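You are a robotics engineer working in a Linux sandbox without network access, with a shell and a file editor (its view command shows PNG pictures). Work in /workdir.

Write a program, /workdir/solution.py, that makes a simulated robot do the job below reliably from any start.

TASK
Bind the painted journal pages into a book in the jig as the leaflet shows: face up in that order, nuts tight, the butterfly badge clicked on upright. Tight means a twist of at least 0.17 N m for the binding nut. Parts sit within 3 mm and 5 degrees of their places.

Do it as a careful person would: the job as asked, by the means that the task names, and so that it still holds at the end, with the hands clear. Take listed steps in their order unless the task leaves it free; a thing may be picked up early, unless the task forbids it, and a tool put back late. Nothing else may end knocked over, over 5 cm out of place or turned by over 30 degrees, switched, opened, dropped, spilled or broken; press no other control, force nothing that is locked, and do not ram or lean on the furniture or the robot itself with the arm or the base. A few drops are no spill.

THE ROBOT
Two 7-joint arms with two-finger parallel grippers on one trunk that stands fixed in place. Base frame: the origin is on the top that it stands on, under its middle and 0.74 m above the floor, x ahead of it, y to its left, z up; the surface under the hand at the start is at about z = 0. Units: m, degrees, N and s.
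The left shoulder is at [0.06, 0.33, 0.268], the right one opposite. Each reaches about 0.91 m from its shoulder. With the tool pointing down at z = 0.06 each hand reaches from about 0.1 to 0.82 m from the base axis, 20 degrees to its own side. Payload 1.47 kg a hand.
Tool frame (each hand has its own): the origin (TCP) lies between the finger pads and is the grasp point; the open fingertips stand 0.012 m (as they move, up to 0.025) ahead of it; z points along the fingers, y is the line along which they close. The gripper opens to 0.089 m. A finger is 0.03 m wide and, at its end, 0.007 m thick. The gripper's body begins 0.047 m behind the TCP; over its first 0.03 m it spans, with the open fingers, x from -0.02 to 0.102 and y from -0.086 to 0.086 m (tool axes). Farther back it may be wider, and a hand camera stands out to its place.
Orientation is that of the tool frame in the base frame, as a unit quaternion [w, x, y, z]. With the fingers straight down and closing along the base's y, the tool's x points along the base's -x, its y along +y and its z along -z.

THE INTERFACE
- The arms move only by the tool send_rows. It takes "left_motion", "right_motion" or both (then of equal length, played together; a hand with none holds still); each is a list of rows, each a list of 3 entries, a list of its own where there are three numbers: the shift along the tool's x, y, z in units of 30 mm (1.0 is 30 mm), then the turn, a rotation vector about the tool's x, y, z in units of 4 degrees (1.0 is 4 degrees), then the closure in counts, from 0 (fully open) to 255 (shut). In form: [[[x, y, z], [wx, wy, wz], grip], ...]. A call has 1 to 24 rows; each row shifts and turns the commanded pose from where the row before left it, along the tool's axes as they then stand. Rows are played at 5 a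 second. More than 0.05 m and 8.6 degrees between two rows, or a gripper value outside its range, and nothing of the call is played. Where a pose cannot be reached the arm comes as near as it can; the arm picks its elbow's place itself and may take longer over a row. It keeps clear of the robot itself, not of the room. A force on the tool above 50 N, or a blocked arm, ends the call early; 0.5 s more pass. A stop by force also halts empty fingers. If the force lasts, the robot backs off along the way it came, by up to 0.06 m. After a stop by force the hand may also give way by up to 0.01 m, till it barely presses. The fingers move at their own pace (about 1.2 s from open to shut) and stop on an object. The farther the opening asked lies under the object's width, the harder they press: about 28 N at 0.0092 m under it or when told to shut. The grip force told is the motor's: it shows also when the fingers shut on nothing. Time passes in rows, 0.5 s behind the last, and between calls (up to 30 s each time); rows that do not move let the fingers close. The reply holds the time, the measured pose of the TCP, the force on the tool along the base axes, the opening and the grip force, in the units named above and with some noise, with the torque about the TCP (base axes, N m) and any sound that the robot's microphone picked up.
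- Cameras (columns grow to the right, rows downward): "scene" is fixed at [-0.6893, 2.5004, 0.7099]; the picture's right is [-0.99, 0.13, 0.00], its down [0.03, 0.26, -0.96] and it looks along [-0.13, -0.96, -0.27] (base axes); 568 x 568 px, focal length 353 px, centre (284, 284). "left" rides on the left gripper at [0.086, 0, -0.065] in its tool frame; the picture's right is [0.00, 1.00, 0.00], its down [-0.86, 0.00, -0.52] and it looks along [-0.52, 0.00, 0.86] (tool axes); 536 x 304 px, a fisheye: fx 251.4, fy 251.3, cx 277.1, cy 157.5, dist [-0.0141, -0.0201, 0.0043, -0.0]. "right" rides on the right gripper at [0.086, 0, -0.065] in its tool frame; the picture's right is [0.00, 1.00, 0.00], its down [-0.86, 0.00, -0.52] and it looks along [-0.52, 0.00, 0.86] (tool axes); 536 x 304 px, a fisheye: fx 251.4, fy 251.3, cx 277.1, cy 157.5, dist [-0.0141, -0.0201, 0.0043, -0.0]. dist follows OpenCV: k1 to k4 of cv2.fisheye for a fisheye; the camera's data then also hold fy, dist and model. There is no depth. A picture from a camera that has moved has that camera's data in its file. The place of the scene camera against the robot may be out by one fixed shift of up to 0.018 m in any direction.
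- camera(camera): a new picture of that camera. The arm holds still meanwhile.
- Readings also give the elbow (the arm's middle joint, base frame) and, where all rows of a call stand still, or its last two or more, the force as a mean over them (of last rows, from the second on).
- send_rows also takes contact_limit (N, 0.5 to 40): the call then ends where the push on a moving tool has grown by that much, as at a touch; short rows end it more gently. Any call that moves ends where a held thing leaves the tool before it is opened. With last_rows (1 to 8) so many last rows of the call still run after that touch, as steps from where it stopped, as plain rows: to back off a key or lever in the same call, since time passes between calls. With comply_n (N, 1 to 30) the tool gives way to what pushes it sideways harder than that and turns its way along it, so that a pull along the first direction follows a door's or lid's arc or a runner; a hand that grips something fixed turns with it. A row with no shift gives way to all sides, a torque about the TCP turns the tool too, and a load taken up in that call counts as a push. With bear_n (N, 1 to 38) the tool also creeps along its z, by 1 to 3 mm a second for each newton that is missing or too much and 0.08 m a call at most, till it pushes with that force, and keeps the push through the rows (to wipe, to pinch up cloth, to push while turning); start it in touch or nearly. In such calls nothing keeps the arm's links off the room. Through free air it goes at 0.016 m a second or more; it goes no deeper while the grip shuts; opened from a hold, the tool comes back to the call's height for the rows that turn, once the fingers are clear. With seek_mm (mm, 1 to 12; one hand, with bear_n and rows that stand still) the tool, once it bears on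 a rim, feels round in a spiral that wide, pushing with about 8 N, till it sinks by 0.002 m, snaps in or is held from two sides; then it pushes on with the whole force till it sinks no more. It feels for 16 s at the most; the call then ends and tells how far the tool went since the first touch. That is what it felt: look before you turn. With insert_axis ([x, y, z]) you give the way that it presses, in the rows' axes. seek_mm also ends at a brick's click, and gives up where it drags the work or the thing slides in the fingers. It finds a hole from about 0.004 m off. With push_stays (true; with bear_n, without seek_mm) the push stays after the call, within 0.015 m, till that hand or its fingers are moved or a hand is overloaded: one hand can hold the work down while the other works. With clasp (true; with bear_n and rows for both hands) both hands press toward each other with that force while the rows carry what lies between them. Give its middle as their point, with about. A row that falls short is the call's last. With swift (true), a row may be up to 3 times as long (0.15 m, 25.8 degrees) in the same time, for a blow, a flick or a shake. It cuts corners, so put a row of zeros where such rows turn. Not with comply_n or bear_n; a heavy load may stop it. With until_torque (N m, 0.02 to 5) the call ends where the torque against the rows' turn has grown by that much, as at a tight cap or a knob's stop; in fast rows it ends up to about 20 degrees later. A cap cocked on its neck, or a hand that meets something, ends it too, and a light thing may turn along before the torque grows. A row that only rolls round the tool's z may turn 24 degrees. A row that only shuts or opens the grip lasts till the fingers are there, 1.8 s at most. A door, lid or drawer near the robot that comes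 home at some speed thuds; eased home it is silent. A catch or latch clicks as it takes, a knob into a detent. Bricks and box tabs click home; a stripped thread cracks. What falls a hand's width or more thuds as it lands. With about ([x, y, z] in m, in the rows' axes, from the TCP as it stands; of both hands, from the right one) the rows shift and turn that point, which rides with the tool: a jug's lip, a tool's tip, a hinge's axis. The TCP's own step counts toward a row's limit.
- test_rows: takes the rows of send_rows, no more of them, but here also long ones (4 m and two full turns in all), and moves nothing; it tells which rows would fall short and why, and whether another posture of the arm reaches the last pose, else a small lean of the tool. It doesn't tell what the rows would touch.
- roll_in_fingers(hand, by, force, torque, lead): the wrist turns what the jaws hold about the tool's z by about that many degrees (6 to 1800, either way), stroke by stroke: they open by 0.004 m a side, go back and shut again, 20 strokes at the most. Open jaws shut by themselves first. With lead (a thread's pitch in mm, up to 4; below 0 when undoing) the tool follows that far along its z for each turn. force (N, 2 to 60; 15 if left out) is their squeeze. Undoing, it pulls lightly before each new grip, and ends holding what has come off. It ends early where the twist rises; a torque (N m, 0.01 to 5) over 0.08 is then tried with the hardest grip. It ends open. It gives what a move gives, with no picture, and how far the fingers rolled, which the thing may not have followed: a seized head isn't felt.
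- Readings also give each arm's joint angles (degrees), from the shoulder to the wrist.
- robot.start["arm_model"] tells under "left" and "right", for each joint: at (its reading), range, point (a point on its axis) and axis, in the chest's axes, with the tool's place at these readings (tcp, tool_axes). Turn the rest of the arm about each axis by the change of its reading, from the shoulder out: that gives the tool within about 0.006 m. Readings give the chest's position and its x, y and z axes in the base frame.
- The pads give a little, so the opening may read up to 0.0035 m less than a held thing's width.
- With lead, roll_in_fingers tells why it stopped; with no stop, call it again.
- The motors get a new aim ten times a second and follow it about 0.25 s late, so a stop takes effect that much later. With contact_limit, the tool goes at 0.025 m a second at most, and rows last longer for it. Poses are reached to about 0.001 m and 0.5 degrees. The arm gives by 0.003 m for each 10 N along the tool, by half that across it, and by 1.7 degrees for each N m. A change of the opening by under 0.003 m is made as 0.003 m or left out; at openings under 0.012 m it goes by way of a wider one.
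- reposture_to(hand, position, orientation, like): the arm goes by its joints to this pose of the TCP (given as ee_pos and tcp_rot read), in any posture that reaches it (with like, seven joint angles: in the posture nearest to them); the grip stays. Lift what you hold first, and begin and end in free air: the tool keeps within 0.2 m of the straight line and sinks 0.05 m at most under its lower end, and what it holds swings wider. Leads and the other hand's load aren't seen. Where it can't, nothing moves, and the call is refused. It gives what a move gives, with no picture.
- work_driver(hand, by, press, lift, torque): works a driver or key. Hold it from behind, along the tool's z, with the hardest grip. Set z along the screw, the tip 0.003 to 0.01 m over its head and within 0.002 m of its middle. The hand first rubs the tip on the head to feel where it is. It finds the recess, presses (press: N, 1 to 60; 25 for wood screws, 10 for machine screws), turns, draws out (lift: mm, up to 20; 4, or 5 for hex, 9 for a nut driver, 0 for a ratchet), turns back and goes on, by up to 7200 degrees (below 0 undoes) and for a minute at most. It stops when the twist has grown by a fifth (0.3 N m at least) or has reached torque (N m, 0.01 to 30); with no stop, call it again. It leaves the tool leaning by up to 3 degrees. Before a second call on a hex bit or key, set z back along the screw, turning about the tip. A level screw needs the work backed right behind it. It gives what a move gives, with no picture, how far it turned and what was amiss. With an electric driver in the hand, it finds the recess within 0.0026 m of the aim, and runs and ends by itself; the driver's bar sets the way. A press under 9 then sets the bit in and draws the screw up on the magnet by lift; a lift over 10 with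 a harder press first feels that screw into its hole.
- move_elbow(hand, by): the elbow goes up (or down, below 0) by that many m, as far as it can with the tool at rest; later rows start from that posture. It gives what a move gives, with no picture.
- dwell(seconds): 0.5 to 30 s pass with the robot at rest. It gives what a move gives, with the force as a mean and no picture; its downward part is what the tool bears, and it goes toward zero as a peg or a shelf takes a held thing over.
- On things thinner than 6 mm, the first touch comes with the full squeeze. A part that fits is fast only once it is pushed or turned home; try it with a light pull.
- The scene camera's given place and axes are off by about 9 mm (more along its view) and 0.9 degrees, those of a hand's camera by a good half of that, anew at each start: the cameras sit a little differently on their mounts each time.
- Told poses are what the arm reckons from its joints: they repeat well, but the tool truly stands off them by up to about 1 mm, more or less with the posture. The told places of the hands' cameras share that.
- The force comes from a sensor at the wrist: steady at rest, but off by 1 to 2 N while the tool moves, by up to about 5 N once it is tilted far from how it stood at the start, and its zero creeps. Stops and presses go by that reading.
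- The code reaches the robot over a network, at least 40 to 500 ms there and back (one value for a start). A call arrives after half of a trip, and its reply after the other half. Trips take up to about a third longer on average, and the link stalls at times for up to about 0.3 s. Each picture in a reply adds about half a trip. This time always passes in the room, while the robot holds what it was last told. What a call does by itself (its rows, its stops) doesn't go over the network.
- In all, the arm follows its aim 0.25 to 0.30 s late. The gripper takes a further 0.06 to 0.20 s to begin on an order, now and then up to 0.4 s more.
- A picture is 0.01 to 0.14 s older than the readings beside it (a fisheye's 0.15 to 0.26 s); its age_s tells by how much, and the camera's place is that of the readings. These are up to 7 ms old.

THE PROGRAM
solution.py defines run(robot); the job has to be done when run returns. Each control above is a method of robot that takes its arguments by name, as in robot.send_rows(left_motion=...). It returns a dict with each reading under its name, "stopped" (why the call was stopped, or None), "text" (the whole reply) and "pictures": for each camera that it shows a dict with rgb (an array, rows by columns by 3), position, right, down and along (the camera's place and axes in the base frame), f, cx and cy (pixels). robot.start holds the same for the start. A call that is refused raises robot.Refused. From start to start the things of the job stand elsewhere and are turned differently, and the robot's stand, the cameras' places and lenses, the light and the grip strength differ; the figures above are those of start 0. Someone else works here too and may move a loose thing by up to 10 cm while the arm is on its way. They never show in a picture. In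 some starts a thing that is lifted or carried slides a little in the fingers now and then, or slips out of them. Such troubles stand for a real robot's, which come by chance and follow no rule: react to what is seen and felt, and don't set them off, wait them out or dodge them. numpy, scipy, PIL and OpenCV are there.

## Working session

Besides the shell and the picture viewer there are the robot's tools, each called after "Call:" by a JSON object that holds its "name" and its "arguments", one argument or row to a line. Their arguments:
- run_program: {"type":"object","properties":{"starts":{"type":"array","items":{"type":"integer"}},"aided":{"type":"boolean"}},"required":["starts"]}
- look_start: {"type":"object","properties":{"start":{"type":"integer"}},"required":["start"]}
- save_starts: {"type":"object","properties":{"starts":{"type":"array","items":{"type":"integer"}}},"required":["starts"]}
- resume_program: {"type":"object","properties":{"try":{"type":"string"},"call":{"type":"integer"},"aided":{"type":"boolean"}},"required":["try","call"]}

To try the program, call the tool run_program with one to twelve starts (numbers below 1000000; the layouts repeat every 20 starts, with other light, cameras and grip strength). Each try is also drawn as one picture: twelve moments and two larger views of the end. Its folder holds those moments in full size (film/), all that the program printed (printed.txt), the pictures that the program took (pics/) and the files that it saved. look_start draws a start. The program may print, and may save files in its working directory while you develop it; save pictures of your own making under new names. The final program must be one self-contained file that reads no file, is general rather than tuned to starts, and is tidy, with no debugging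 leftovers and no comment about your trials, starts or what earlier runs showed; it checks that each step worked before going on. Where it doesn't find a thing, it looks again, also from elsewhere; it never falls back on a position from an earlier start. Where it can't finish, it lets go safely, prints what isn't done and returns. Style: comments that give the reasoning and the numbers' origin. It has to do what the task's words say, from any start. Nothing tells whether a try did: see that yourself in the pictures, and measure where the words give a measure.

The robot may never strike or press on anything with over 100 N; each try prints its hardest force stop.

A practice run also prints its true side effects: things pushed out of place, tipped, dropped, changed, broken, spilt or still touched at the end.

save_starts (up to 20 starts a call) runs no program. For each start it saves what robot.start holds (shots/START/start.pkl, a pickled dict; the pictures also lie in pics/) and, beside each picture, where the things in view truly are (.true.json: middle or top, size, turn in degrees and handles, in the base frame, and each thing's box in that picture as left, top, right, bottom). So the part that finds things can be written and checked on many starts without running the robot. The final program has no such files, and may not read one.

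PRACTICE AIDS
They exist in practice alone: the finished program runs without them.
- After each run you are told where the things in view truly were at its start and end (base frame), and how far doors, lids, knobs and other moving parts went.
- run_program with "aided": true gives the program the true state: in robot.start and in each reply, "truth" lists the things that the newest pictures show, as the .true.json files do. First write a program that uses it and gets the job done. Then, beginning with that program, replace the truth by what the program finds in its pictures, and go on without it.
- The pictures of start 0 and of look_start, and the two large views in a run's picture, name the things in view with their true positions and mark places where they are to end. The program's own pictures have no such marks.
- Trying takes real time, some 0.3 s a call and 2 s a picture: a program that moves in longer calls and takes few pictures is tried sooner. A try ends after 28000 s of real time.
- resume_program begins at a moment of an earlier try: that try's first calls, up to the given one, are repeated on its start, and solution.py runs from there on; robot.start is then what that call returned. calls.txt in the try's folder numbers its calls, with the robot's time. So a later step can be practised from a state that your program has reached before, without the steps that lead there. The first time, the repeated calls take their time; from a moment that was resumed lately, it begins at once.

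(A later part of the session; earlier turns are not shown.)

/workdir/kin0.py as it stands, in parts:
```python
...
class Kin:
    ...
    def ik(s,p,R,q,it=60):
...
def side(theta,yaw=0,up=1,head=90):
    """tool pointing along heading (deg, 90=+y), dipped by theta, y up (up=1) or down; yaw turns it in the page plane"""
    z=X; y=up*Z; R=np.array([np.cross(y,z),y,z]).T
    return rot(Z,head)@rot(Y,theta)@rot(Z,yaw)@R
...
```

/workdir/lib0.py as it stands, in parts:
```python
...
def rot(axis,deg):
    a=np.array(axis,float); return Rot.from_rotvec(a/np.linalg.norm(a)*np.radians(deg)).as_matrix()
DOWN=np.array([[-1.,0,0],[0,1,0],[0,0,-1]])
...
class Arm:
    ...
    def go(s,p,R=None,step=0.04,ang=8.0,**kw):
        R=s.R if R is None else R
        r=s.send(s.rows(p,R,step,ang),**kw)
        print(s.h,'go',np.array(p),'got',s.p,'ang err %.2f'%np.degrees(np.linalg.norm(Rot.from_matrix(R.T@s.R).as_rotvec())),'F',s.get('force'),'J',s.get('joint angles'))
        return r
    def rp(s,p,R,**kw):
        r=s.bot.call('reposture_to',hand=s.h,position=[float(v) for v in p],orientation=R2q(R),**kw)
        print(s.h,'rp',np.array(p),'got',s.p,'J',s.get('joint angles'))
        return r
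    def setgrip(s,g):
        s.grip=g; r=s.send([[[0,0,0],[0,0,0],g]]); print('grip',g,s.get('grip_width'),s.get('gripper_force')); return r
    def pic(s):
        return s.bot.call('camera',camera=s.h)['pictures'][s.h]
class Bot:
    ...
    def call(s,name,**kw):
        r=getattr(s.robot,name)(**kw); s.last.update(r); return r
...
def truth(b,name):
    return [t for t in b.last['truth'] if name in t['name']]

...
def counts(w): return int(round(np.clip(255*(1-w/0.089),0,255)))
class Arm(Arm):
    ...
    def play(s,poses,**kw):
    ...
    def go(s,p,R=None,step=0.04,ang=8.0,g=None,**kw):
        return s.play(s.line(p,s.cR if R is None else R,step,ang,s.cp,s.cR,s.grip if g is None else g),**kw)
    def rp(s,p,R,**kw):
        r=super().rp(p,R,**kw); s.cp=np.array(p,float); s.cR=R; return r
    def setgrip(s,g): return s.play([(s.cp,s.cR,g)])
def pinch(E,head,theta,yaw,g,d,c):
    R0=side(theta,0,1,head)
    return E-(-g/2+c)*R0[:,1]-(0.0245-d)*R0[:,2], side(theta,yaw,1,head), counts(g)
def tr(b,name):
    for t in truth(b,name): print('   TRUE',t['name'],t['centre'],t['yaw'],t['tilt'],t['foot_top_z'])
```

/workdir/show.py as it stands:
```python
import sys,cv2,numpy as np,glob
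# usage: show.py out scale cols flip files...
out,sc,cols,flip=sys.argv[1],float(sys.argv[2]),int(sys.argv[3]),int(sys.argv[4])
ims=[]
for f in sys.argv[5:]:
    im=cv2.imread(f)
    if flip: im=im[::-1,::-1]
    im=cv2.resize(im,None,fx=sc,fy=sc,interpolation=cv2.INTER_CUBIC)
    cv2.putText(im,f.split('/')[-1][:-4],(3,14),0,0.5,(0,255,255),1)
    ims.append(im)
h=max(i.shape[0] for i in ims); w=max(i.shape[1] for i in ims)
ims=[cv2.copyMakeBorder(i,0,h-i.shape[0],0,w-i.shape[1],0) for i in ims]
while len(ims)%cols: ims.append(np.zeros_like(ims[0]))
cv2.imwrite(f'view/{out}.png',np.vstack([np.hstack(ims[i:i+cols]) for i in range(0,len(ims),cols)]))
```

```bash
cd /workdir; cat > last.sh <<'E'
# usage: last.sh scale cols  -> mosaic of the newest run's pictures
D=$(ls -d runs/* | tail -1); echo $D
F=($(ls $D/pics/*.png | grep -v /000_)); python3 show.py a ${1:-1} ${2:-3} 1 ${F[@]}
E
bash last.sh 1 3;  cat $(ls -d runs/* | tail -1)/printed.txt | cut -c1-260 | head -14
```

```text
runs/006_start0
left at [ 0.4195 -0.0993  0.2507] err [-0.5  0.7  0.7] 0.11 F [0.1, -0.3, 0.1] T [0.04, 0.01, 0.01] w 0.0889 0.1 J [  43   17    8   92   -3   72 -128]
   >> ['left hand out of reach, approached as far as the arm can: row 10 (row 10: joint 7 at its end (1 is at the shoulder); short by 0.009 m and 3.0 degrees)']
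   resync [0.0224 0.0686 0.0062]
left at [ 0.3583 -0.288   0.2327] err [22.3509 68.6371  6.2363] 26.42 F [0.3, -0.1, -0.3] T [0.01, 0.02, 0.0] w 0.0889 0.0 J [  49   69   84   28  -74  106 -176]
[ -2.7115   4.2617 -43.3071 127.3284  13.8292  90.91   118.4814]
right rp [ 0.2921 -0.4922  0.1616] got [ 0.292  -0.4918  0.1617] J [-3.9, 4.2, -42.1, 127.3, 13.8, 91.0, 118.4]
right at [ 0.2883 -0.4859  0.0737] err [-0.8023  0.2626 -0.5313] 0.22 F [0.1, 0.2, 0.2] T [-0.02, -0.04, -0.02] w 0.032 0.0 J [ -6  16 -40 132  21  79 110]
right at [ 0.2772 -0.4617  0.0447] err [0.1576 0.4099 0.0663] 0.08 F [0.2, -0.4, 0.6] T [0.02, -0.08, -0.05] w 0.032 0.0 J [ -4  17 -38 138  23  73 109]
   TRUE red painted page [0.253, -0.405, 0.03] -86.0 0 [0.029, 0.032]
   >> ['left hand out of reach, approached as far as the arm can: row 2 (row 2: joint 7 at its end (1 is at the shoulder); short by 0.009 m and 4.0 degrees)']
   resync [0.0179 0.057  0.0873]
left at [ 0.3538 -0.2996  0.2138] err [17.8509 57.0371 87.3363] 51.64 F [-0.3, -0.4, -0.2] T [0.06, -0.06, 0.02] w 0.0889 0.1 J [  36   79  106   50  -90  103 -175]
right at [ 0.2775 -0.4646  0.0597] err [ 0.2394  0.6305 -0.0904] 0.32 F [-0.1, -0.2, -0.3] T [0.04, -0.04, -0.07] w 0.023 0.1 J [-12  25 -36 129  27  87 100]
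   TRUE red painted page [0.251, -0.397, 0.033] -85.0 7 [0.024, 0.042]
```

View /workdir/view/a.png

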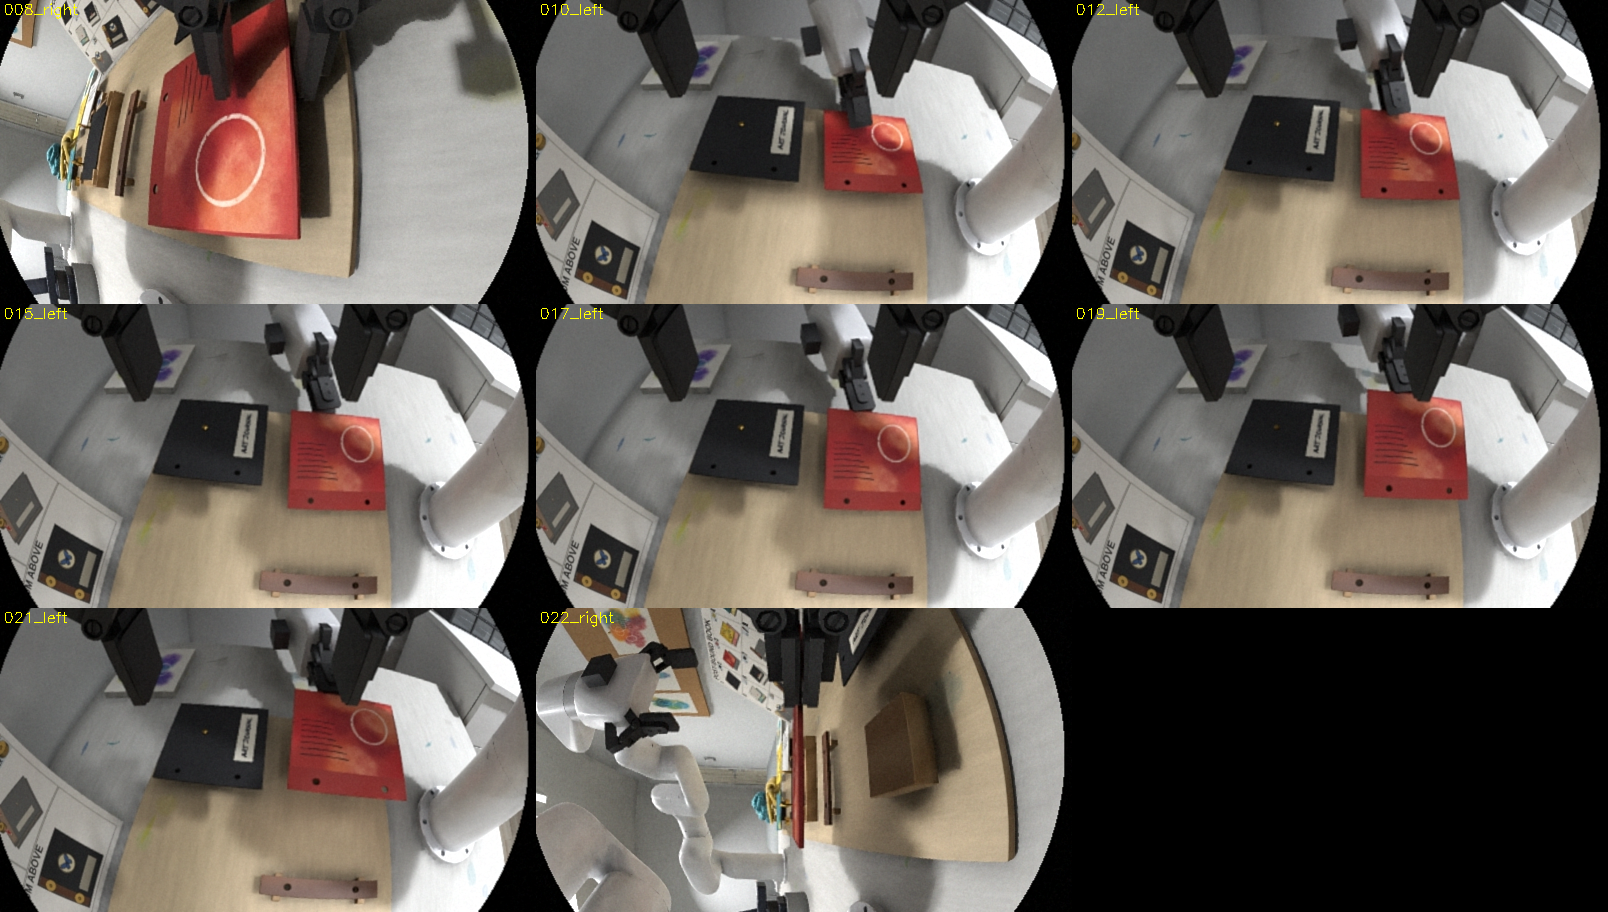

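```bash
cd /workdir; cat > solution.py <<'E'
import sys; sys.path.insert(0,'/workdir')
from lib0 import *
import lib0, builtins
def run(robot):
    b=Bot(robot); L=b.L; A=b.Rt
    K=Kin(robot.start,'right')
    L.go([0.35,0.45,0.35],DOWN)
    first=True
    for name,C,head,yaw,off,th0,g in [('red',[0.253,-0.405],94,15,0.02,32,0.022),('front',[0.409,-0.405],93,0,0.0,50,0.032),('teal',[0.253,0.265],92,0,0.0,50,0.032),('yellow',[0.409,0.265],87,0,0.0,52,0.034)]:
        C=np.array(C+[0.029]); u=rot(Z,head)@X; v=rot(Z,head-90)@X; d=0.016
        h=0.0655 if name=='front' else 0.0625
        E=C-h*u+off*v; piv=E+(h+0.029)*u; r=h+0.029
        p,R,gc=pinch(E-0.003*Z,head,th0,yaw,g,d,0.0)
        if first:
            q=K.ik(p-0.05*R[:,2]+0.08*Z,R,[0,15,-30,150,60,80,90])
            A.rp(p-0.05*R[:,2]+0.08*Z,R,like=q.tolist()); first=False
        else:
            A.go([0.4,p[1]-0.03,0.16],R)
            A.go(p-0.04*R[:,2]+0.06*Z,R)
        A.go(p-0.04*R[:,2],R,g=gc)
        A.go(p,R,step=0.005,contact_limit=4); A.pic(); tr(b,name)
        P=[]
        th1=27 if name!='yellow' else 32
        for s in np.linspace(0,1,13)[1:]:
            al=np.radians(14*s); Es=piv-r*(u*np.cos(al)-Z*np.sin(al))
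            P.append(pinch(Es,head,th0-(th0-th1)*s,yaw,g,d,0))
        for i in range(0,12,4): A.play(P[i:i+4]); tr(b,name)
        A.setgrip(255); A.pic(); tr(b,name)
        A.setgrip(gc); tr(b,name)
        A.play(P[::-1]+[(p,R,gc)]); tr(b,name)
        A.go(p-0.04*R[:,2],step=0.01); A.go(A.cp+0.1*Z)
E
cat > pl.sh <<'E'
cat $(ls -d runs/* | tail -1)/printed.txt | cut -c1-${1:-200}
E
```

```text
(no output)
```

Call:
{"name": "run_program", "arguments": {
  "starts": [0],
  "aided": true
}}

```text
start 0: the program crashed; ended at 71 s after 47 calls; force stops 0; side effects: bind board is still touched; picture: runs/007_start0/film.png
truly, at the start (base frame, m): red painted page middle [0.253, -0.405, 0.03], turned -86.0 degrees; yellow butterfly page middle [0.409, 0.265, 0.03], turned -93.0 degrees; teal painted page middle [0.253, 0.265, 0.03], turned -88.0 degrees; white intention page middle [0.409, 0.11, 0.03], turned -95.0 degrees; front cover middle [0.409, -0.405, 0.033], turned -87.0 degrees; spine strip middle [0.266, -0.24, 0.022], turned -90.0 degrees; binding nut middle [0.219, 0.174, 0.015], turned -76.0 degrees; binding nut middle [0.273, 0.188, 0.015], turned -111.0 degrees; butterfly badge middle [0.395, 0.022, 0.015], turned -145.0 degrees; small blue canvas middle [0.591, -0.58, 0.009], turned -86.0 degrees; back cover middle [0.286, -0.07, 0.044], turned -90.0 degrees; binding board middle [0.331, -0.07, 0.018], turned -90.0 degrees; binding leaflet middle [0.598, -0.07, 0.133], turned -90.0 degrees
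truly, at the end (base frame, m): red painted page middle [0.251, -0.395, 0.03], turned -86.0 degrees; yellow butterfly page middle [0.409, 0.265, 0.03], turned -93.0 degrees; teal painted page middle [0.252, 0.277, 0.03], turned -88.0 degrees; white intention page middle [0.409, 0.11, 0.03], turned -95.0 degrees; front cover middle [0.408, -0.378, 0.033], turned -86.0 degrees; spine strip middle [0.266, -0.24, 0.022], turned -90.0 degrees; binding nut middle [0.219, 0.174, 0.015], turned -76.0 degrees; binding nut middle [0.271, 0.2, 0.015], turned -110.0 degrees; butterfly badge middle [0.395, 0.022, 0.015], turned -145.0 degrees; small green canvas middle [0.591, 0.42, 0.009], turned -176.0 degrees; yellow brush cloth middle [0.311, 0.477, 0.021], its own corners [[0.232, 0.393, 0.004], [0.315, 0.458, 0.001], [0.359, 0.563, 0.001], [0.201, 0.465, 0.001]], 23% lying open; binding board middle [0.331, -0.07, 0.018], turned -90.0 degrees; back cover middle [0.286, -0.07, 0.044], turned -90.0 degrees; binding leaflet middle [0.598, -0.07, 0.133], turned -90.0 degrees
8] err [ 0.1028 -1.5448 -0.4509] 0.32 F [-0.1, -0.3, 0.1] T [-0.02, -0.05, -0.07] w 0.0 22.6 J [ 74  24 -11 130 139  43 113]
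   TRUE teal painted page [0.252, 0.277, 0.03] -88.0 0 [0.029, 0.032]
right at [0.2552 0.2034 0.0688] err [ 0.1028 -1.5448 -0.4509] 0.32 F [-0.1, 0.0, 0.2] T [-0.05, -0.05, -0.07] w 0.032 0.1 J [ 74  24 -11 130 139  43 113]
   TRUE teal painted page [0.252, 0.277, 0.03] -88.0 0 [0.029, 0.032]
right at [0.2566 0.2082 0.0445] err [ 1.6559 -1.127   1.704 ] 0.18 F [0.0, -1.6, 4.5] T [-0.11, -0.06, -0.05] w 0.0328 0.2 J [ 75  27  -4 120 109  15 145]
   TRUE teal painted page [0.252, 0.277, 0.03] -88.0 0 [0.029, 0.032]
right at [0.2557 0.1821 0.0716] err [-0.1415 -1.5311 -1.8378] 0.18 F [0.0, 0.1, 0.0] T [-0.03, -0.02, -0.03] w 0.032 0.0 J [ 74  20  -4 126 105  15 148]
right at [0.2571 0.182  0.1741] err [ 1.2585 -1.6311  0.6622] 0.27 F [0.3, -0.1, 0.1] T [-0.02, -0.01, -0.02] w 0.032 0.1 J [  2  45  86 114 113 -33 117]
right at [0.4002 0.1799 0.1588] err [ 0.2    -0.8375 -1.2   ] 0.43 F [0.1, 0.1, 0.0] T [-0.02, -0.01, -0.03] w 0.032 0.1 J [  5  63  83  87 116 -47  92]
right at [0.4056 0.1854 0.1342] err [ 0.7326 -0.7448 -0.4848] 0.21 F [0.1, -0.1, 0.2] T [-0.03, -0.02, -0.03] w 0.032 0.1 J [  6  65  81  86 114 -45  92]
right at [0.405  0.1844 0.0734] err [ 0.1326 -1.7448 -1.2848] 0.21 F [0.1, -0.1, 0.3] T [-0.04, -0.01, -0.02] w 0.0347 0.1 J [  7  67  74  90 110 -38  96]
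   >> ["stopped in row 8 (right hand): the force on the tool changed by as much as was asked; the commanded pose now lies on the row's line, as far along as the tool got"]
   resync [ 0.0001 -0.0021 -0.0003]
right at [0.4063 0.2086 0.0429] err [ 0.1438 -2.1375 -0.2643] 0.21 F [-0.1, 0.2, 0.5] T [-0.02, -0.03, -0.03] w 0.0347 0.0 J [ 12  72  72  84 107 -37  96]
   TRUE yellow butterfly page [0.409, 0.265, 0.03] -93.0 0 [0.029, 0.032]
Traceback (most recent call last):
  File "solution.py", line 21, in run
    A.go(p,R,step=0.005,contact_limit=4); A.pic(); tr(b,name)
                                                   ~~^^^^^^^^
  File "/workdir/lib0.py", line 104, in tr
    for t in truth(b,name): print('   TRUE',t['name'],t['centre'],t['yaw'],t['tilt'],t['foot_top_z'])
                                                                  ~^^^^^^^
KeyError: 'yaw'
```

```bash
cd /workdir; bash last.sh 0.75 4; bash pl.sh | grep -v "^right at"; bash pl.sh | grep "^right at" | awk -F'F ' '{print $2}' | cut -c1-24 | sort | uniq -c | sort -rn | awk '$0 ~ /[2-9]\.[0-9]/' 
```

```text
runs/007_start0
left at [0.3497 0.4507 0.35  ] err [-0.3  0.7  0. ] 0.16 F [-0.2, -0.2, 0.4] T [0.02, -0.04, 0.01] w 0.0889 0.1 J [  45  -50  -41  124  -30   97 -168]
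right rp [ 0.2932 -0.5073  0.1454] got [ 0.2926 -0.5067  0.1457] J [-13.8, 25.6, -40.7, 114.5, 23.7, 106.9, 100.1]
   TRUE red painted page [0.253, -0.405, 0.03] -86.0 0 [0.029, 0.032]
   TRUE red painted page [0.253, -0.403, 0.032] -86.0 4 [0.026, 0.038]
   TRUE red painted page [0.252, -0.402, 0.034] -86.0 9 [0.023, 0.045]
   TRUE red painted page [0.252, -0.4, 0.036] -86.0 13 [0.02, 0.052]
   TRUE red painted page [0.252, -0.397, 0.038] -86.0 20 [0.014, 0.062]
   TRUE red painted page [0.252, -0.398, 0.035] -86.0 13 [0.02, 0.051]
   TRUE red painted page [0.251, -0.395, 0.03] -86.0 0 [0.029, 0.032]
   TRUE front cover [0.409, -0.405, 0.033] -87.0 0 [0.029, 0.036]
   TRUE front cover [0.409, -0.401, 0.034] -87.0 3 [0.027, 0.041]
   TRUE front cover [0.409, -0.395, 0.035] -87.0 6 [0.024, 0.046]
   TRUE front cover [0.408, -0.391, 0.036] -86.0 12 [0.018, 0.054]
   >> ['stopped in row 1 (right hand): the held thing left the tool; the commanded pose is now the measured one']
   resync [0.0002 0.     0.    ]
   TRUE front cover [0.408, -0.378, 0.033] -86.0 0 [0.029, 0.036]
   TRUE front cover [0.408, -0.378, 0.033] -86.0 0 [0.029, 0.036]
   TRUE front cover [0.408, -0.378, 0.033] -86.0 0 [0.029, 0.036]
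   >> ["stopped in row 8 (right hand): the force on the tool changed by as much as was asked; the commanded pose now lies on the row's line, as far along as the tool got"]
   resync [ 0.0003 -0.0055  0.0089]
   TRUE teal painted page [0.253, 0.27, 0.03] -88.0 0 [0.029, 0.032]
   TRUE teal painted page [0.253, 0.272, 0.03] -88.0 0 [0.029, 0.032]
   TRUE teal painted page [0.252, 0.275, 0.032] -88.0 4 [0.026, 0.038]
   TRUE teal painted page [0.252, 0.277, 0.03] -88.0 0 [0.029, 0.032]
   TRUE teal painted page [0.252, 0.277, 0.03] -88.0 0 [0.029, 0.032]
   TRUE teal painted page [0.252, 0.277, 0.03] -88.0 0 [0.029, 0.032]
   TRUE teal painted page [0.252, 0.277, 0.03] -88.0 0 [0.029, 0.032]
   >> ["stopped in row 8 (right hand): the force on the tool changed by as much as was asked; the commanded pose now lies on the row's line, as far along as the tool got"]
   resync [ 0.0001 -0.0021 -0.0003]
   TRUE yellow butterfly page [0.409, 0.265, 0.03] -93.0 0 [0.029, 0.032]
Traceback (most recent call last):
  File "solution.py", line 21, in run
    A.go(p,R,step=0.005,contact_limit=4); A.pic(); tr(b,name)
                                                   ~~^^^^^^^^
  File "/workdir/lib0.py", line 104, in tr
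    for t in truth(b,name): print('   TRUE',t['name'],t['centre'],t['yaw'],t['tilt'],t['foot_top_z'])
                                                                  ~^^^^^^^
KeyError: 'yaw'
      1 [0.0, -1.6, 4.5] T [-0.1
      1 [-0.9, 1.2, 2.6] T [0.34
```

View /workdir/view/a.png

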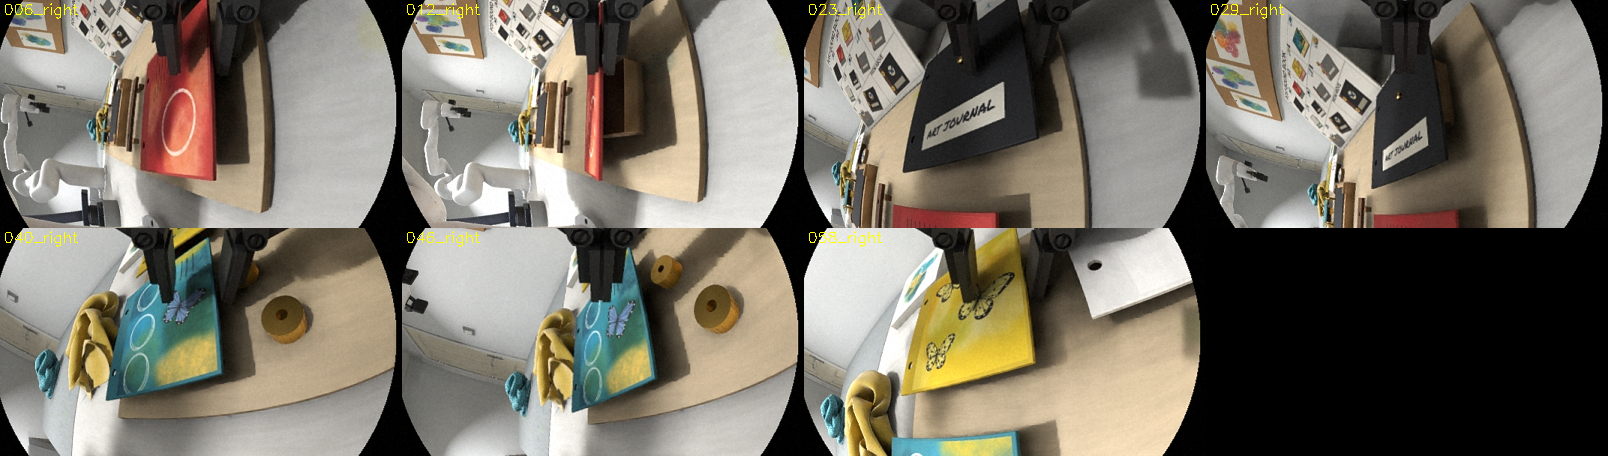

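```bash
cd /workdir; sed -i "s/for t in truth(b,name): print/for t in \[t for t in truth(b,name) if 'yaw' in t\]: print/" lib0.py; cat > solution.py <<'E'
import sys; sys.path.insert(0,'/workdir')
from lib0 import *
def run(robot):
    b=Bot(robot); L=b.L; A=b.Rt
    K=Kin(robot.start,'right')
    L.go([0.35,0.45,0.35],DOWN)
    first=True
    for name,th0,th1,g,n,dw in [('red',45,45,0.03,4,1),('front',45,27,0.03,3,0)]:
        t=truth(b,name)
        C=[0.253,-0.405] if name=='red' else [0.409,-0.405]; head=94 if name=='red' else 93; yaw=0; off=0
        C=np.array(C+[0.029]); u=rot(Z,head)@X; v=rot(Z,head-90)@X; d=0.016
        h=0.0655 if name=='front' else 0.0625
        E=C-h*u+off*v; piv=E+(h+0.029)*u; r=h+0.029
        p,R,gc=pinch(E-0.002*Z,head,th0,yaw,g,d,0.0)
        if first:
            q=K.ik(p-0.05*R[:,2]+0.08*Z,R,[0,15,-30,150,60,80,90])
            A.rp(p-0.05*R[:,2]+0.08*Z,R,like=q.tolist()); first=False
        else:
            A.go([0.4,p[1]-0.03,0.16],R)
            A.go(p-0.04*R[:,2]+0.06*Z,R)
        A.go(p-0.04*R[:,2],R,g=gc)
        A.go(p,R,step=0.005,contact_limit=4); A.pic(); tr(b,name)
        P=[]
        for s in np.linspace(0,1,n+1)[1:]:
            al=np.radians(14*s); Es=piv-r*(u*np.cos(al)-Z*np.sin(al))
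            P.append(pinch(Es,head,th0-(th0-th1)*s,yaw,g,d,0))
        if dw:
            for k in range(3):
                A.play(P[k:k+1]); tr(b,name)
                for i in range(2): b.call('dwell',seconds=3); tr(b,name)
            A.play(P[:3][::-1]+[(p,R,gc)]); tr(b,name)
            A.go(p-0.04*R[:,2],step=0.01); A.go(A.cp+0.1*Z)
        else:
            A.play(P); tr(b,name); A.pic()
            A.setgrip(255); A.pic(); tr(b,name)
E
```

```text
(no output)
```

Call:
{"name": "run_program", "arguments": {
  "starts": [0],
  "aided": true
}}

```text
start 0: the program ran to its end; ended at 48 s after 26 calls; force stops 0; side effects: bind front is still touched; picture: runs/008_start0/film.png
truly, at the start (base frame, m): red painted page middle [0.253, -0.405, 0.03], turned -86.0 degrees; yellow butterfly page middle [0.409, 0.265, 0.03], turned -93.0 degrees; teal painted page middle [0.253, 0.265, 0.03], turned -88.0 degrees; white intention page middle [0.409, 0.11, 0.03], turned -95.0 degrees; front cover middle [0.409, -0.405, 0.033], turned -87.0 degrees; spine strip middle [0.266, -0.24, 0.022], turned -90.0 degrees; binding nut middle [0.219, 0.174, 0.015], turned -76.0 degrees; binding nut middle [0.273, 0.188, 0.015], turned -111.0 degrees; butterfly badge middle [0.395, 0.022, 0.015], turned -145.0 degrees; small blue canvas middle [0.591, -0.58, 0.009], turned -86.0 degrees; back cover middle [0.286, -0.07, 0.044], turned -90.0 degrees; binding board middle [0.331, -0.07, 0.018], turned -90.0 degrees; binding leaflet middle [0.598, -0.07, 0.133], turned -90.0 degrees
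truly, at the end (base frame, m): red painted page middle [0.253, -0.401, 0.03], turned -86.0 degrees; yellow butterfly page middle [0.409, 0.265, 0.03], turned -93.0 degrees; teal painted page middle [0.253, 0.265, 0.03], turned -88.0 degrees; white intention page middle [0.409, 0.11, 0.03], turned -95.0 degrees; front cover middle [0.409, -0.397, 0.042], turned -87.0 degrees; spine strip middle [0.266, -0.24, 0.022], turned -90.0 degrees; binding nut middle [0.219, 0.174, 0.015], turned -76.0 degrees; binding nut middle [0.273, 0.188, 0.015], turned -111.0 degrees; butterfly badge middle [0.395, 0.022, 0.015], turned -145.0 degrees; small blue canvas middle [0.591, -0.58, 0.009], turned -86.0 degrees; yellow brush cloth middle [0.311, 0.477, 0.021], its own corners [[0.232, 0.393, 0.004], [0.315, 0.458, 0.001], [0.359, 0.563, 0.001], [0.201, 0.465, 0.001]], 23% lying open; binding board middle [0.331, -0.07, 0.018], turned -90.0 degrees; small green canvas middle [0.591, 0.42, 0.009], turned -176.0 degrees; back cover middle [0.286, -0.07, 0.044], turned -90.0 degrees; binding leaflet middle [0.598, -0.07, 0.133], turned -90.0 degrees
86.0 2 [0.028, 0.035]
   TRUE red painted page [0.253, -0.404, 0.031] -86.0 2 [0.028, 0.035]
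right at [ 0.2567 -0.4625  0.0565] err [-0.2916 -0.4176 -0.2681] 0.18 F [-0.2, -0.2, -0.2] T [0.01, -0.06, -0.06] w 0.03 0.0 J [ -8  11 -46 145  30  72  99]
   TRUE red painted page [0.253, -0.403, 0.033] -86.0 6 [0.025, 0.041]
   TRUE red painted page [0.253, -0.403, 0.033] -86.0 5 [0.025, 0.04]
   TRUE red painted page [0.253, -0.403, 0.033] -86.0 5 [0.025, 0.04]
right at [ 0.2564 -0.4611  0.0622] err [-0.5323  0.1343 -0.0916] 0.09 F [-0.2, 0.1, 0.0] T [-0.04, -0.06, -0.06] w 0.03 0.0 J [ -8   9 -46 145  29  73 100]
   TRUE red painted page [0.253, -0.401, 0.034] -86.0 9 [0.023, 0.046]
   TRUE red painted page [0.253, -0.401, 0.034] -86.0 9 [0.023, 0.046]
   TRUE red painted page [0.253, -0.401, 0.034] -86.0 9 [0.023, 0.046]
right at [ 0.2569 -0.463   0.043 ] err [-0.1392 -0.2372 -0.617 ] 0.09 F [0.0, 0.1, 0.2] T [-0.06, -0.03, -0.03] w 0.03 0.1 J [ -9  14 -44 144  32  72  97]
   TRUE red painted page [0.253, -0.401, 0.03] -86.0 0 [0.029, 0.032]
right at [ 0.2589 -0.4909  0.0716] err [-0.1122  0.0781 -0.3013] 0.24 F [-0.3, -0.2, 0.0] T [0.0, -0.06, -0.07] w 0.03 0.0 J [-10  12 -46 139  28  77  99]
right at [ 0.2587 -0.4915  0.1725] err [-0.3122 -0.5219  0.5987] 0.33 F [-0.1, -0.4, 0.2] T [0.01, -0.05, -0.05] w 0.03 0.0 J [ -9  -7 -48 136  16  88 115]
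right at [ 0.3991 -0.4965  0.1604] err [-0.9    -0.6797  0.4   ] 0.31 F [-0.3, 0.2, -0.1] T [-0.04, -0.06, -0.06] w 0.03 0.0 J [ -6  17 -41 117  36  92 114]
right at [ 0.4141 -0.4943  0.132 ] err [ 0.4323 -0.2342  0.0987] 0.30 F [-0.2, 0.0, 0.3] T [-0.05, -0.05, -0.06] w 0.03 0.0 J [ -7  22 -39 116  39  90 113]
right at [ 0.414  -0.4943  0.0721] err [ 0.3323 -0.2342  0.1987] 0.30 F [0.1, -0.2, 0.1] T [-0.02, -0.03, -0.04] w 0.03 0.0 J [ -8  30 -38 116  44  85 106]
right at [ 0.4122 -0.4656  0.0438] err [0.0125 0.2203 0.183 ] 0.20 F [-0.1, 0.0, 0.1] T [-0.03, -0.03, -0.04] w 0.03 0.1 J [ -5  30 -36 121  47  80 105]
   TRUE front cover [0.409, -0.405, 0.033] -87.0 0 [0.029, 0.036]
right at [ 0.4119 -0.4686  0.0697] err [-0.4211 -0.2303  0.6144] 0.05 F [0.2, -0.1, 0.1] T [-0.05, -0.02, -0.03] w 0.03 0.2 J [-17  39 -32 109  49 101 103]
   TRUE front cover [0.409, -0.401, 0.039] -87.0 14 [0.019, 0.059]
right at [ 0.4123 -0.4682  0.0703] err [-0.0211  0.1697  1.2144] 0.62 F [-0.3, 1.2, 2.6] T [0.27, 0.05, -0.11] w 0.0035 25.4 J [-17  40 -32 109  49 102 103]
   TRUE front cover [0.409, -0.397, 0.042] -87.0 22 [0.014, 0.07]
```

```bash
cd /workdir; bash pl.sh 90 | head -32
```

```text
left at [0.3497 0.4507 0.35  ] err [-0.3  0.7  0. ] 0.16 F [-0.2, -0.2, 0.4] T [0.02, -0.0
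right rp [ 0.2595 -0.498   0.159 ] got [ 0.2591 -0.4981  0.159 ] J [-11.5, -2.7, -46.3, 13
right at [ 0.2591 -0.4914  0.0712] err [ 0.0878 -0.4219 -0.7013] 0.16 F [0.1, -0.1, 0.2] T
right at [ 0.2566 -0.4626  0.0431] err [-0.4392  0.1628 -0.517 ] 0.09 F [0.2, -0.3, 0.3] T
   TRUE red painted page [0.253, -0.405, 0.03] -86.0 0 [0.029, 0.032]
right at [ 0.2564 -0.4624  0.0508] err [-0.6273  0.1925 -0.403 ] 0.18 F [-0.1, -0.2, -0.5]
   TRUE red painted page [0.253, -0.404, 0.032] -86.0 2 [0.027, 0.036]
   TRUE red painted page [0.253, -0.404, 0.031] -86.0 2 [0.028, 0.035]
   TRUE red painted page [0.253, -0.404, 0.031] -86.0 2 [0.028, 0.035]
right at [ 0.2567 -0.4625  0.0565] err [-0.2916 -0.4176 -0.2681] 0.18 F [-0.2, -0.2, -0.2]
   TRUE red painted page [0.253, -0.403, 0.033] -86.0 6 [0.025, 0.041]
   TRUE red painted page [0.253, -0.403, 0.033] -86.0 5 [0.025, 0.04]
   TRUE red painted page [0.253, -0.403, 0.033] -86.0 5 [0.025, 0.04]
right at [ 0.2564 -0.4611  0.0622] err [-0.5323  0.1343 -0.0916] 0.09 F [-0.2, 0.1, 0.0] T
   TRUE red painted page [0.253, -0.401, 0.034] -86.0 9 [0.023, 0.046]
   TRUE red painted page [0.253, -0.401, 0.034] -86.0 9 [0.023, 0.046]
   TRUE red painted page [0.253, -0.401, 0.034] -86.0 9 [0.023, 0.046]
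right at [ 0.2569 -0.463   0.043 ] err [-0.1392 -0.2372 -0.617 ] 0.09 F [0.0, 0.1, 0.2] T 
   TRUE red painted page [0.253, -0.401, 0.03] -86.0 0 [0.029, 0.032]
right at [ 0.2589 -0.4909  0.0716] err [-0.1122  0.0781 -0.3013] 0.24 F [-0.3, -0.2, 0.0] 
right at [ 0.2587 -0.4915  0.1725] err [-0.3122 -0.5219  0.5987] 0.33 F [-0.1, -0.4, 0.2] 
right at [ 0.3991 -0.4965  0.1604] err [-0.9    -0.6797  0.4   ] 0.31 F [-0.3, 0.2, -0.1] 
right at [ 0.4141 -0.4943  0.132 ] err [ 0.4323 -0.2342  0.0987] 0.30 F [-0.2, 0.0, 0.3] T
right at [ 0.414  -0.4943  0.0721] err [ 0.3323 -0.2342  0.1987] 0.30 F [0.1, -0.2, 0.1] T
right at [ 0.4122 -0.4656  0.0438] err [0.0125 0.2203 0.183 ] 0.20 F [-0.1, 0.0, 0.1] T [-
   TRUE front cover [0.409, -0.405, 0.033] -87.0 0 [0.029, 0.036]
right at [ 0.4119 -0.4686  0.0697] err [-0.4211 -0.2303  0.6144] 0.05 F [0.2, -0.1, 0.1] T
   TRUE front cover [0.409, -0.401, 0.039] -87.0 14 [0.019, 0.059]
right at [ 0.4123 -0.4682  0.0703] err [-0.0211  0.1697  1.2144] 0.62 F [-0.3, 1.2, 2.6] T
   TRUE front cover [0.409, -0.397, 0.042] -87.0 22 [0.014, 0.07]
```

```bash
cd /workdir
cat > exp.py <<'E'
from lib0 import *
def T(b,name): return [t for t in truth(b,name) if 'yaw' in t][0]
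def pick(b,K,name,C,head,yaw,off,th0,al1,th1,g,like):
    A=b.Rt
    C=np.array(C+[0.029]); u=rot(Z,head)@X; v=rot(Z,head-90)@X; d=0.016
    h=0.0655 if name=='front' else 0.0625
    E=C-h*u+off*v; piv=E+(h+0.029)*u; r=h+0.029
    p,R,gc=pinch(E-0.002*Z,head,th0,yaw,g,d,0.0)
    top=p-0.04*R[:,2]+0.08*Z
    q=K.ik(top,R,like); A.rp(top,R,like=q.tolist())
    A.go(p-0.04*R[:,2],R,g=gc)
    A.go(p,R,step=0.005,contact_limit=4); tr(b,name)
    P=[]
    for s in np.linspace(0,1,4)[1:]:
        al=np.radians(al1*s); Es=piv-r*(u*np.cos(al)-Z*np.sin(al))+0.002*s*u
        P.append(pinch(Es,head,th0-(th0-th1)*s,yaw,g,d,0))
    A.play(P); tr(b,name)
    A.setgrip(255); tr(b,name)
    A.go(A.cp+0.05*Z,step=0.02); tr(b,name)
def inspect(b,KL,J,z=0.065):
    L=b.L
    R=rot(X,-12)@rot(Z,90)@DOWN
    cam=np.array([J[0],J[1]+0.0515,z+0.093]); p=cam-R@[0.086,0,-0.065]
    q=KL.ik(p+0.1*Z,R,[40,0,0,140,0,45,-50]); L.rp(p+0.1*Z,R,like=q.tolist()); L.go(p,R); L.setgrip(0)
def place(b,J,name,yaw,zs,th=10):
    A=b.Rt; L=b.L
    R=side(th,yaw,1,90); h=0.0655 if name=='front' else 0.0625
    A.go([0.36,A.cp[1],0.125],R)
    A.go([0.36,J[1]-0.1,0.125],R)
    A.go([J[0]+0.02,J[1]-0.09,0.10],R); L.pic()
    goal=np.array([J[0],J[1]+0.0515*(1-np.cos(np.radians(th))),0.0665+0.0515*np.sin(np.radians(th))])
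    for i in range(3):
        t=T(b,name); tr(b,name); c=np.array(t['centre']); Q=rot(Z,-90-t['yaw'])
        A.go(goal+Q@(A.cp-c),Q@A.cR,step=0.01)
    A.setgrip(255); L.pic(); A.pic(); tr(b,name)
    for i in range(4):
        A.go(A.cp-0.005*Z,step=0.002,contact_limit=2); tr(b,name)
    L.pic(); A.pic()
E
cat > solution.py <<'E'
import sys; sys.path.insert(0,'/workdir')
from exp import *
def run(robot):
    b=Bot(robot); L=b.L; A=b.Rt
    K=Kin(robot.start,'right'); KL=Kin(robot.start,'left'); J=[0.286,-0.07]
    inspect(b,KL,J); L.pic()
    pick(b,K,'red',[0.253,-0.405],94,15,0.02,35,16,22,0.024,[0,15,-30,150,60,80,90])
    place(b,J,'red',15,0.032)
    A.setgrip(counts(0.012)); tr(b,'red'); A.pic(); L.pic()
    Ep=A.cp+0.012*A.cR[:,2]-0.006*A.cR[:,1]
    Q=rot(X,-14); A.go(Ep+Q@(A.cp-Ep)-0.008*Z,Q@A.cR,step=0.004,ang=4,contact_limit=3); tr(b,'red'); A.pic()
    A.go(A.cp-0.025*Y,step=0.005,contact_limit=4); tr(b,'red'); A.pic(); L.pic(); tr(b,'back')
E
```

```text
(no output)
```

Call:
{"name": "run_program", "arguments": {
  "starts": [0],
  "aided": true
}}

```text
start 0: the program ran to its end; ended at 33 s after 34 calls; force stops 0; side effects: none; picture: runs/009_start0/film.png
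truly, at the start (base frame, m): red painted page middle [0.253, -0.405, 0.03], turned -86.0 degrees; yellow butterfly page middle [0.409, 0.265, 0.03], turned -93.0 degrees; teal painted page middle [0.253, 0.265, 0.03], turned -88.0 degrees; white intention page middle [0.409, 0.11, 0.03], turned -95.0 degrees; front cover middle [0.409, -0.405, 0.033], turned -87.0 degrees; spine strip middle [0.266, -0.24, 0.022], turned -90.0 degrees; binding nut middle [0.219, 0.174, 0.015], turned -76.0 degrees; binding nut middle [0.273, 0.188, 0.015], turned -111.0 degrees; butterfly badge middle [0.395, 0.022, 0.015], turned -145.0 degrees; small blue canvas middle [0.591, -0.58, 0.009], turned -86.0 degrees; back cover middle [0.286, -0.07, 0.044], turned -90.0 degrees; binding board middle [0.331, -0.07, 0.018], turned -90.0 degrees; binding leaflet middle [0.598, -0.07, 0.133], turned -90.0 degrees
truly, at the end (base frame, m): red painted page middle [0.286, -0.071, 0.033], turned -90.0 degrees; yellow butterfly page middle [0.409, 0.265, 0.03], turned -93.0 degrees; teal painted page middle [0.253, 0.265, 0.03], turned -88.0 degrees; white intention page middle [0.409, 0.11, 0.03], turned -95.0 degrees; spine strip middle [0.266, -0.24, 0.022], turned -90.0 degrees; binding nut middle [0.219, 0.174, 0.015], turned -76.0 degrees; binding nut middle [0.273, 0.188, 0.015], turned -111.0 degrees; butterfly badge middle [0.395, 0.022, 0.015], turned -145.0 degrees; back cover middle [0.286, -0.07, 0.044], turned -90.0 degrees; binding board middle [0.331, -0.07, 0.018], turned -90.0 degrees; binding leaflet middle [0.598, -0.07, 0.133], turned -90.0 degrees; yellow brush cloth middle [0.311, 0.477, 0.021], its own corners [[0.232, 0.393, 0.004], [0.315, 0.458, 0.001],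 [0.359, 0.563, 0.001], [0.201, 0.465, 0.001]], 23% lying open
] err [ 0.9243 -0.0924  1.0571] 0.27 F [-0.1, -0.1, -0.2] T [-0.03, -0.06, -0.08] w 0.0023 24.9 J [  8  22 -15 146  66  91 102]
   TRUE red painted page [0.287, -0.07, 0.077] -90.0 10 [0.064, 0.089]
right at [ 0.3074 -0.1453  0.089 ] err [ 0.7243 -0.5748  1.1142] 0.27 F [-0.4, 0.0, -0.2] T [-0.06, -0.08, -0.12] w 0.0023 24.4 J [  8  22 -15 146  67  91 102]
   TRUE red painted page [0.286, -0.069, 0.075] -90.0 10 [0.062, 0.088]
right at [ 0.3074 -0.1454  0.0889] err [ 0.7243 -0.4572  0.5714] 0.27 F [-0.2, -0.1, -0.1] T [-0.06, -0.08, -0.09] w 0.0023 24.7 J [  8  22 -15 146  67  91 102]
right at [ 0.3074 -0.1453  0.0889] err [ 0.7243 -0.3572  0.5714] 0.27 F [-0.6, -0.1, 0.1] T [-0.09, -0.1, -0.15] w 0.0023 24.7 J [  8  22 -15 146  67  91 102]
   TRUE red painted page [0.286, -0.069, 0.075] -90.0 10 [0.062, 0.088]
right at [ 0.307  -0.1454  0.0844] err [ 0.3243 -0.4572  1.0714] 0.27 F [0.0, -0.1, -0.3] T [-0.04, -0.06, -0.06] w 0.0023 24.0 J [  8  23 -15 146  67  90 101]
   TRUE red painted page [0.286, -0.069, 0.071] -90.0 10 [0.058, 0.083]
right at [ 0.3073 -0.1453  0.0793] err [ 0.6243 -0.3572  0.9714] 0.27 F [-0.1, 0.0, 0.2] T [-0.1, -0.08, -0.07] w 0.0023 24.6 J [  7  24 -14 145  67  90 100]
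   TRUE red painted page [0.286, -0.069, 0.066] -90.0 10 [0.053, 0.078]
right at [ 0.3074 -0.145   0.074 ] err [ 0.7243 -0.0572  0.6714] 0.34 F [-0.1, -0.1, -0.2] T [-0.05, -0.07, -0.08] w 0.0023 24.3 J [  7  26 -14 145  67  90 100]
   TRUE red painted page [0.286, -0.069, 0.06] -90.0 10 [0.048, 0.073]
right at [ 0.3075 -0.1451  0.0695] err [ 0.8243 -0.1572  1.1714] 0.27 F [-0.4, -0.2, -0.3] T [-0.05, -0.07, -0.12] w 0.0023 24.5 J [  7  26 -14 144  68  90  99]
   TRUE red painted page [0.286, -0.069, 0.056] -90.0 10 [0.043, 0.069]
right at [ 0.3075 -0.1451  0.0696] err [ 0.8243 -0.1572  1.2714] 0.27 F [-0.3, -0.3, 0.2] T [-0.07, -0.07, -0.12] w 0.0121 0.0 J [  7  26 -14 144  68  90  99]
   TRUE red painted page [0.286, -0.068, 0.048] -90.0 14 [0.032, 0.064]
right at [ 0.3078 -0.143   0.0641] err [ 1.1243 -0.2783  1.5249] 0.38 F [0.2, -0.2, -0.2] T [-0.01, -0.05, -0.05] w 0.0121 0.1 J [ 13  15 -15 150  67  76 111]
   TRUE red painted page [0.286, -0.069, 0.043] -90.0 9 [0.032, 0.055]
right at [ 0.3073 -0.1674  0.0637] err [0.6243 0.3217 1.1249] 0.38 F [-0.3, 0.0, 0.0] T [-0.02, -0.06, -0.09] w 0.0121 0.0 J [ 11  16 -17 149  63  78 110]
   TRUE red painted page [0.286, -0.071, 0.033] -90.0 0 [0.032, 0.035]
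   TRUE back cover [0.286, -0.07, 0.044] -90.0 0 [0.029, 0.06]
```

```bash
cd /workdir; bash last.sh 1 3; bash pl.sh 170 | head -24
```

```text
runs/009_start0
left rp [0.286  0.0521 0.1765] got [0.2861 0.0519 0.1766] J [43.0, -24.3, 4.0, 152.0, 14.3, 44.3, -52.7]
left at [0.2861 0.0527 0.0766] err [0.1    0.5936 0.06  ] 0.16 F [0.2, -0.2, 0.0] T [0.04, 0.03, 0.0] w 0.0889 0.0 J [ 46  -9   3 158  22  23 -60]
left at [0.286  0.0527 0.0765] err [ 0.      0.5936 -0.04  ] 0.13 F [0.1, -0.2, 0.1] T [0.03, 0.01, 0.0] w 0.0889 0.1 J [ 46  -9   3 158  22  23 -60]
right rp [ 0.2899 -0.4969  0.1439] got [ 0.29  -0.497  0.144] J [-10.9, 21.5, -41.7, 118.7, 22.7, 102.9, 103.2]
right at [ 0.2901 -0.4971  0.0636] err [ 0.2481 -0.2174 -0.2665] 0.18 F [0.0, -0.3, -0.3] T [0.04, -0.04, -0.06] w 0.0242 0.0 J [-14  32 -38 120  28  94  97]
right at [ 0.2775 -0.4658  0.0417] err [ 0.1834  0.2323 -0.0052] 0.16 F [-0.1, 0.2, -0.1] T [-0.01, -0.04, -0.04] w 0.0242 0.1 J [-11  31 -37 126  30  89  96]
   TRUE red painted page [0.253, -0.405, 0.03] -86.0 0 [0.029, 0.032]
right at [ 0.2774 -0.4643  0.0688] err [ 0.2395 -0.5009  0.2688] 0.29 F [-0.1, -0.1, -0.1] T [-0.01, -0.06, -0.09] w 0.0242 0.0 J [-18  37 -34 118  29 103  92]
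   TRUE red painted page [0.252, -0.4, 0.038] -86.0 16 [0.018, 0.057]
right at [ 0.2775 -0.4643  0.0687] err [ 0.3395 -0.5009  0.1688] 0.33 F [-0.1, -0.2, 0.0] T [-0.03, -0.07, -0.09] w 0.0023 24.6 J [-18  37 -34 118  29 103  92]
   TRUE red painted page [0.252, -0.398, 0.041] -86.0 22 [0.016, 0.066]
right at [ 0.2773 -0.4632  0.1182] err [ 0.1395  0.5991 -0.3312] 0.29 F [-0.2, 0.0, -0.6] T [0.01, -0.05, -0.09] w 0.0023 24.7 J [-16  30 -36 120  27 108  95]
   TRUE red painted page [0.252, -0.397, 0.091] -86.0 22 [0.066, 0.115]
right at [ 0.3604 -0.4644  0.1255] err [ 0.4    -0.6009  0.5   ] 0.22 F [-0.7, -0.4, -0.7] T [0.03, -0.06, -0.18] w 0.0023 24.7 J [-23  44 -29 101  39 123  98]
right at [ 0.3604 -0.1698  0.1261] err [0.4 0.2 1.1] 0.32 F [-0.1, -0.4, -0.2] T [-0.04, -0.08, -0.09] w 0.0023 24.3 J [  6  20 -17 139  64  96 110]
right at [ 0.3062 -0.1599  0.1002] err [0.2 0.1 0.2] 0.22 F [-0.1, -0.1, -0.3] T [-0.05, -0.07, -0.07] w 0.0023 24.1 J [  6  19 -17 148  65  91 103]
   TRUE red painted page [0.287, -0.083, 0.086] -92.0 10 [0.074, 0.099]
right at [ 0.3086 -0.1456  0.0905] err [ 0.9243 -0.0924  1.0571] 0.27 F [-0.1, -0.1, -0.2] T [-0.03, -0.06, -0.08] w 0.0023 24.9 J [  8  22 -15 146  66  91 102]
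   TRUE red painted page [0.287, -0.07, 0.077] -90.0 10 [0.064, 0.089]
right at [ 0.3074 -0.1453  0.089 ] err [ 0.7243 -0.5748  1.1142] 0.27 F [-0.4, 0.0, -0.2] T [-0.06, -0.08, -0.12] w 0.0023 24.4 J [  8  22 -15 146  67  91 102]
   TRUE red painted page [0.286, -0.069, 0.075] -90.0 10 [0.062, 0.088]
right at [ 0.3074 -0.1454  0.0889] err [ 0.7243 -0.4572  0.5714] 0.27 F [-0.2, -0.1, -0.1] T [-0.06, -0.08, -0.09] w 0.0023 24.7 J [  8  22 -15 146  67  91 102]
right at [ 0.3074 -0.1453  0.0889] err [ 0.7243 -0.3572  0.5714] 0.27 F [-0.6, -0.1, 0.1] T [-0.09, -0.1, -0.15] w 0.0023 24.7 J [  8  22 -15 146  67  91 102]
   TRUE red painted page [0.286, -0.069, 0.075] -90.0 10 [0.062, 0.088]
```

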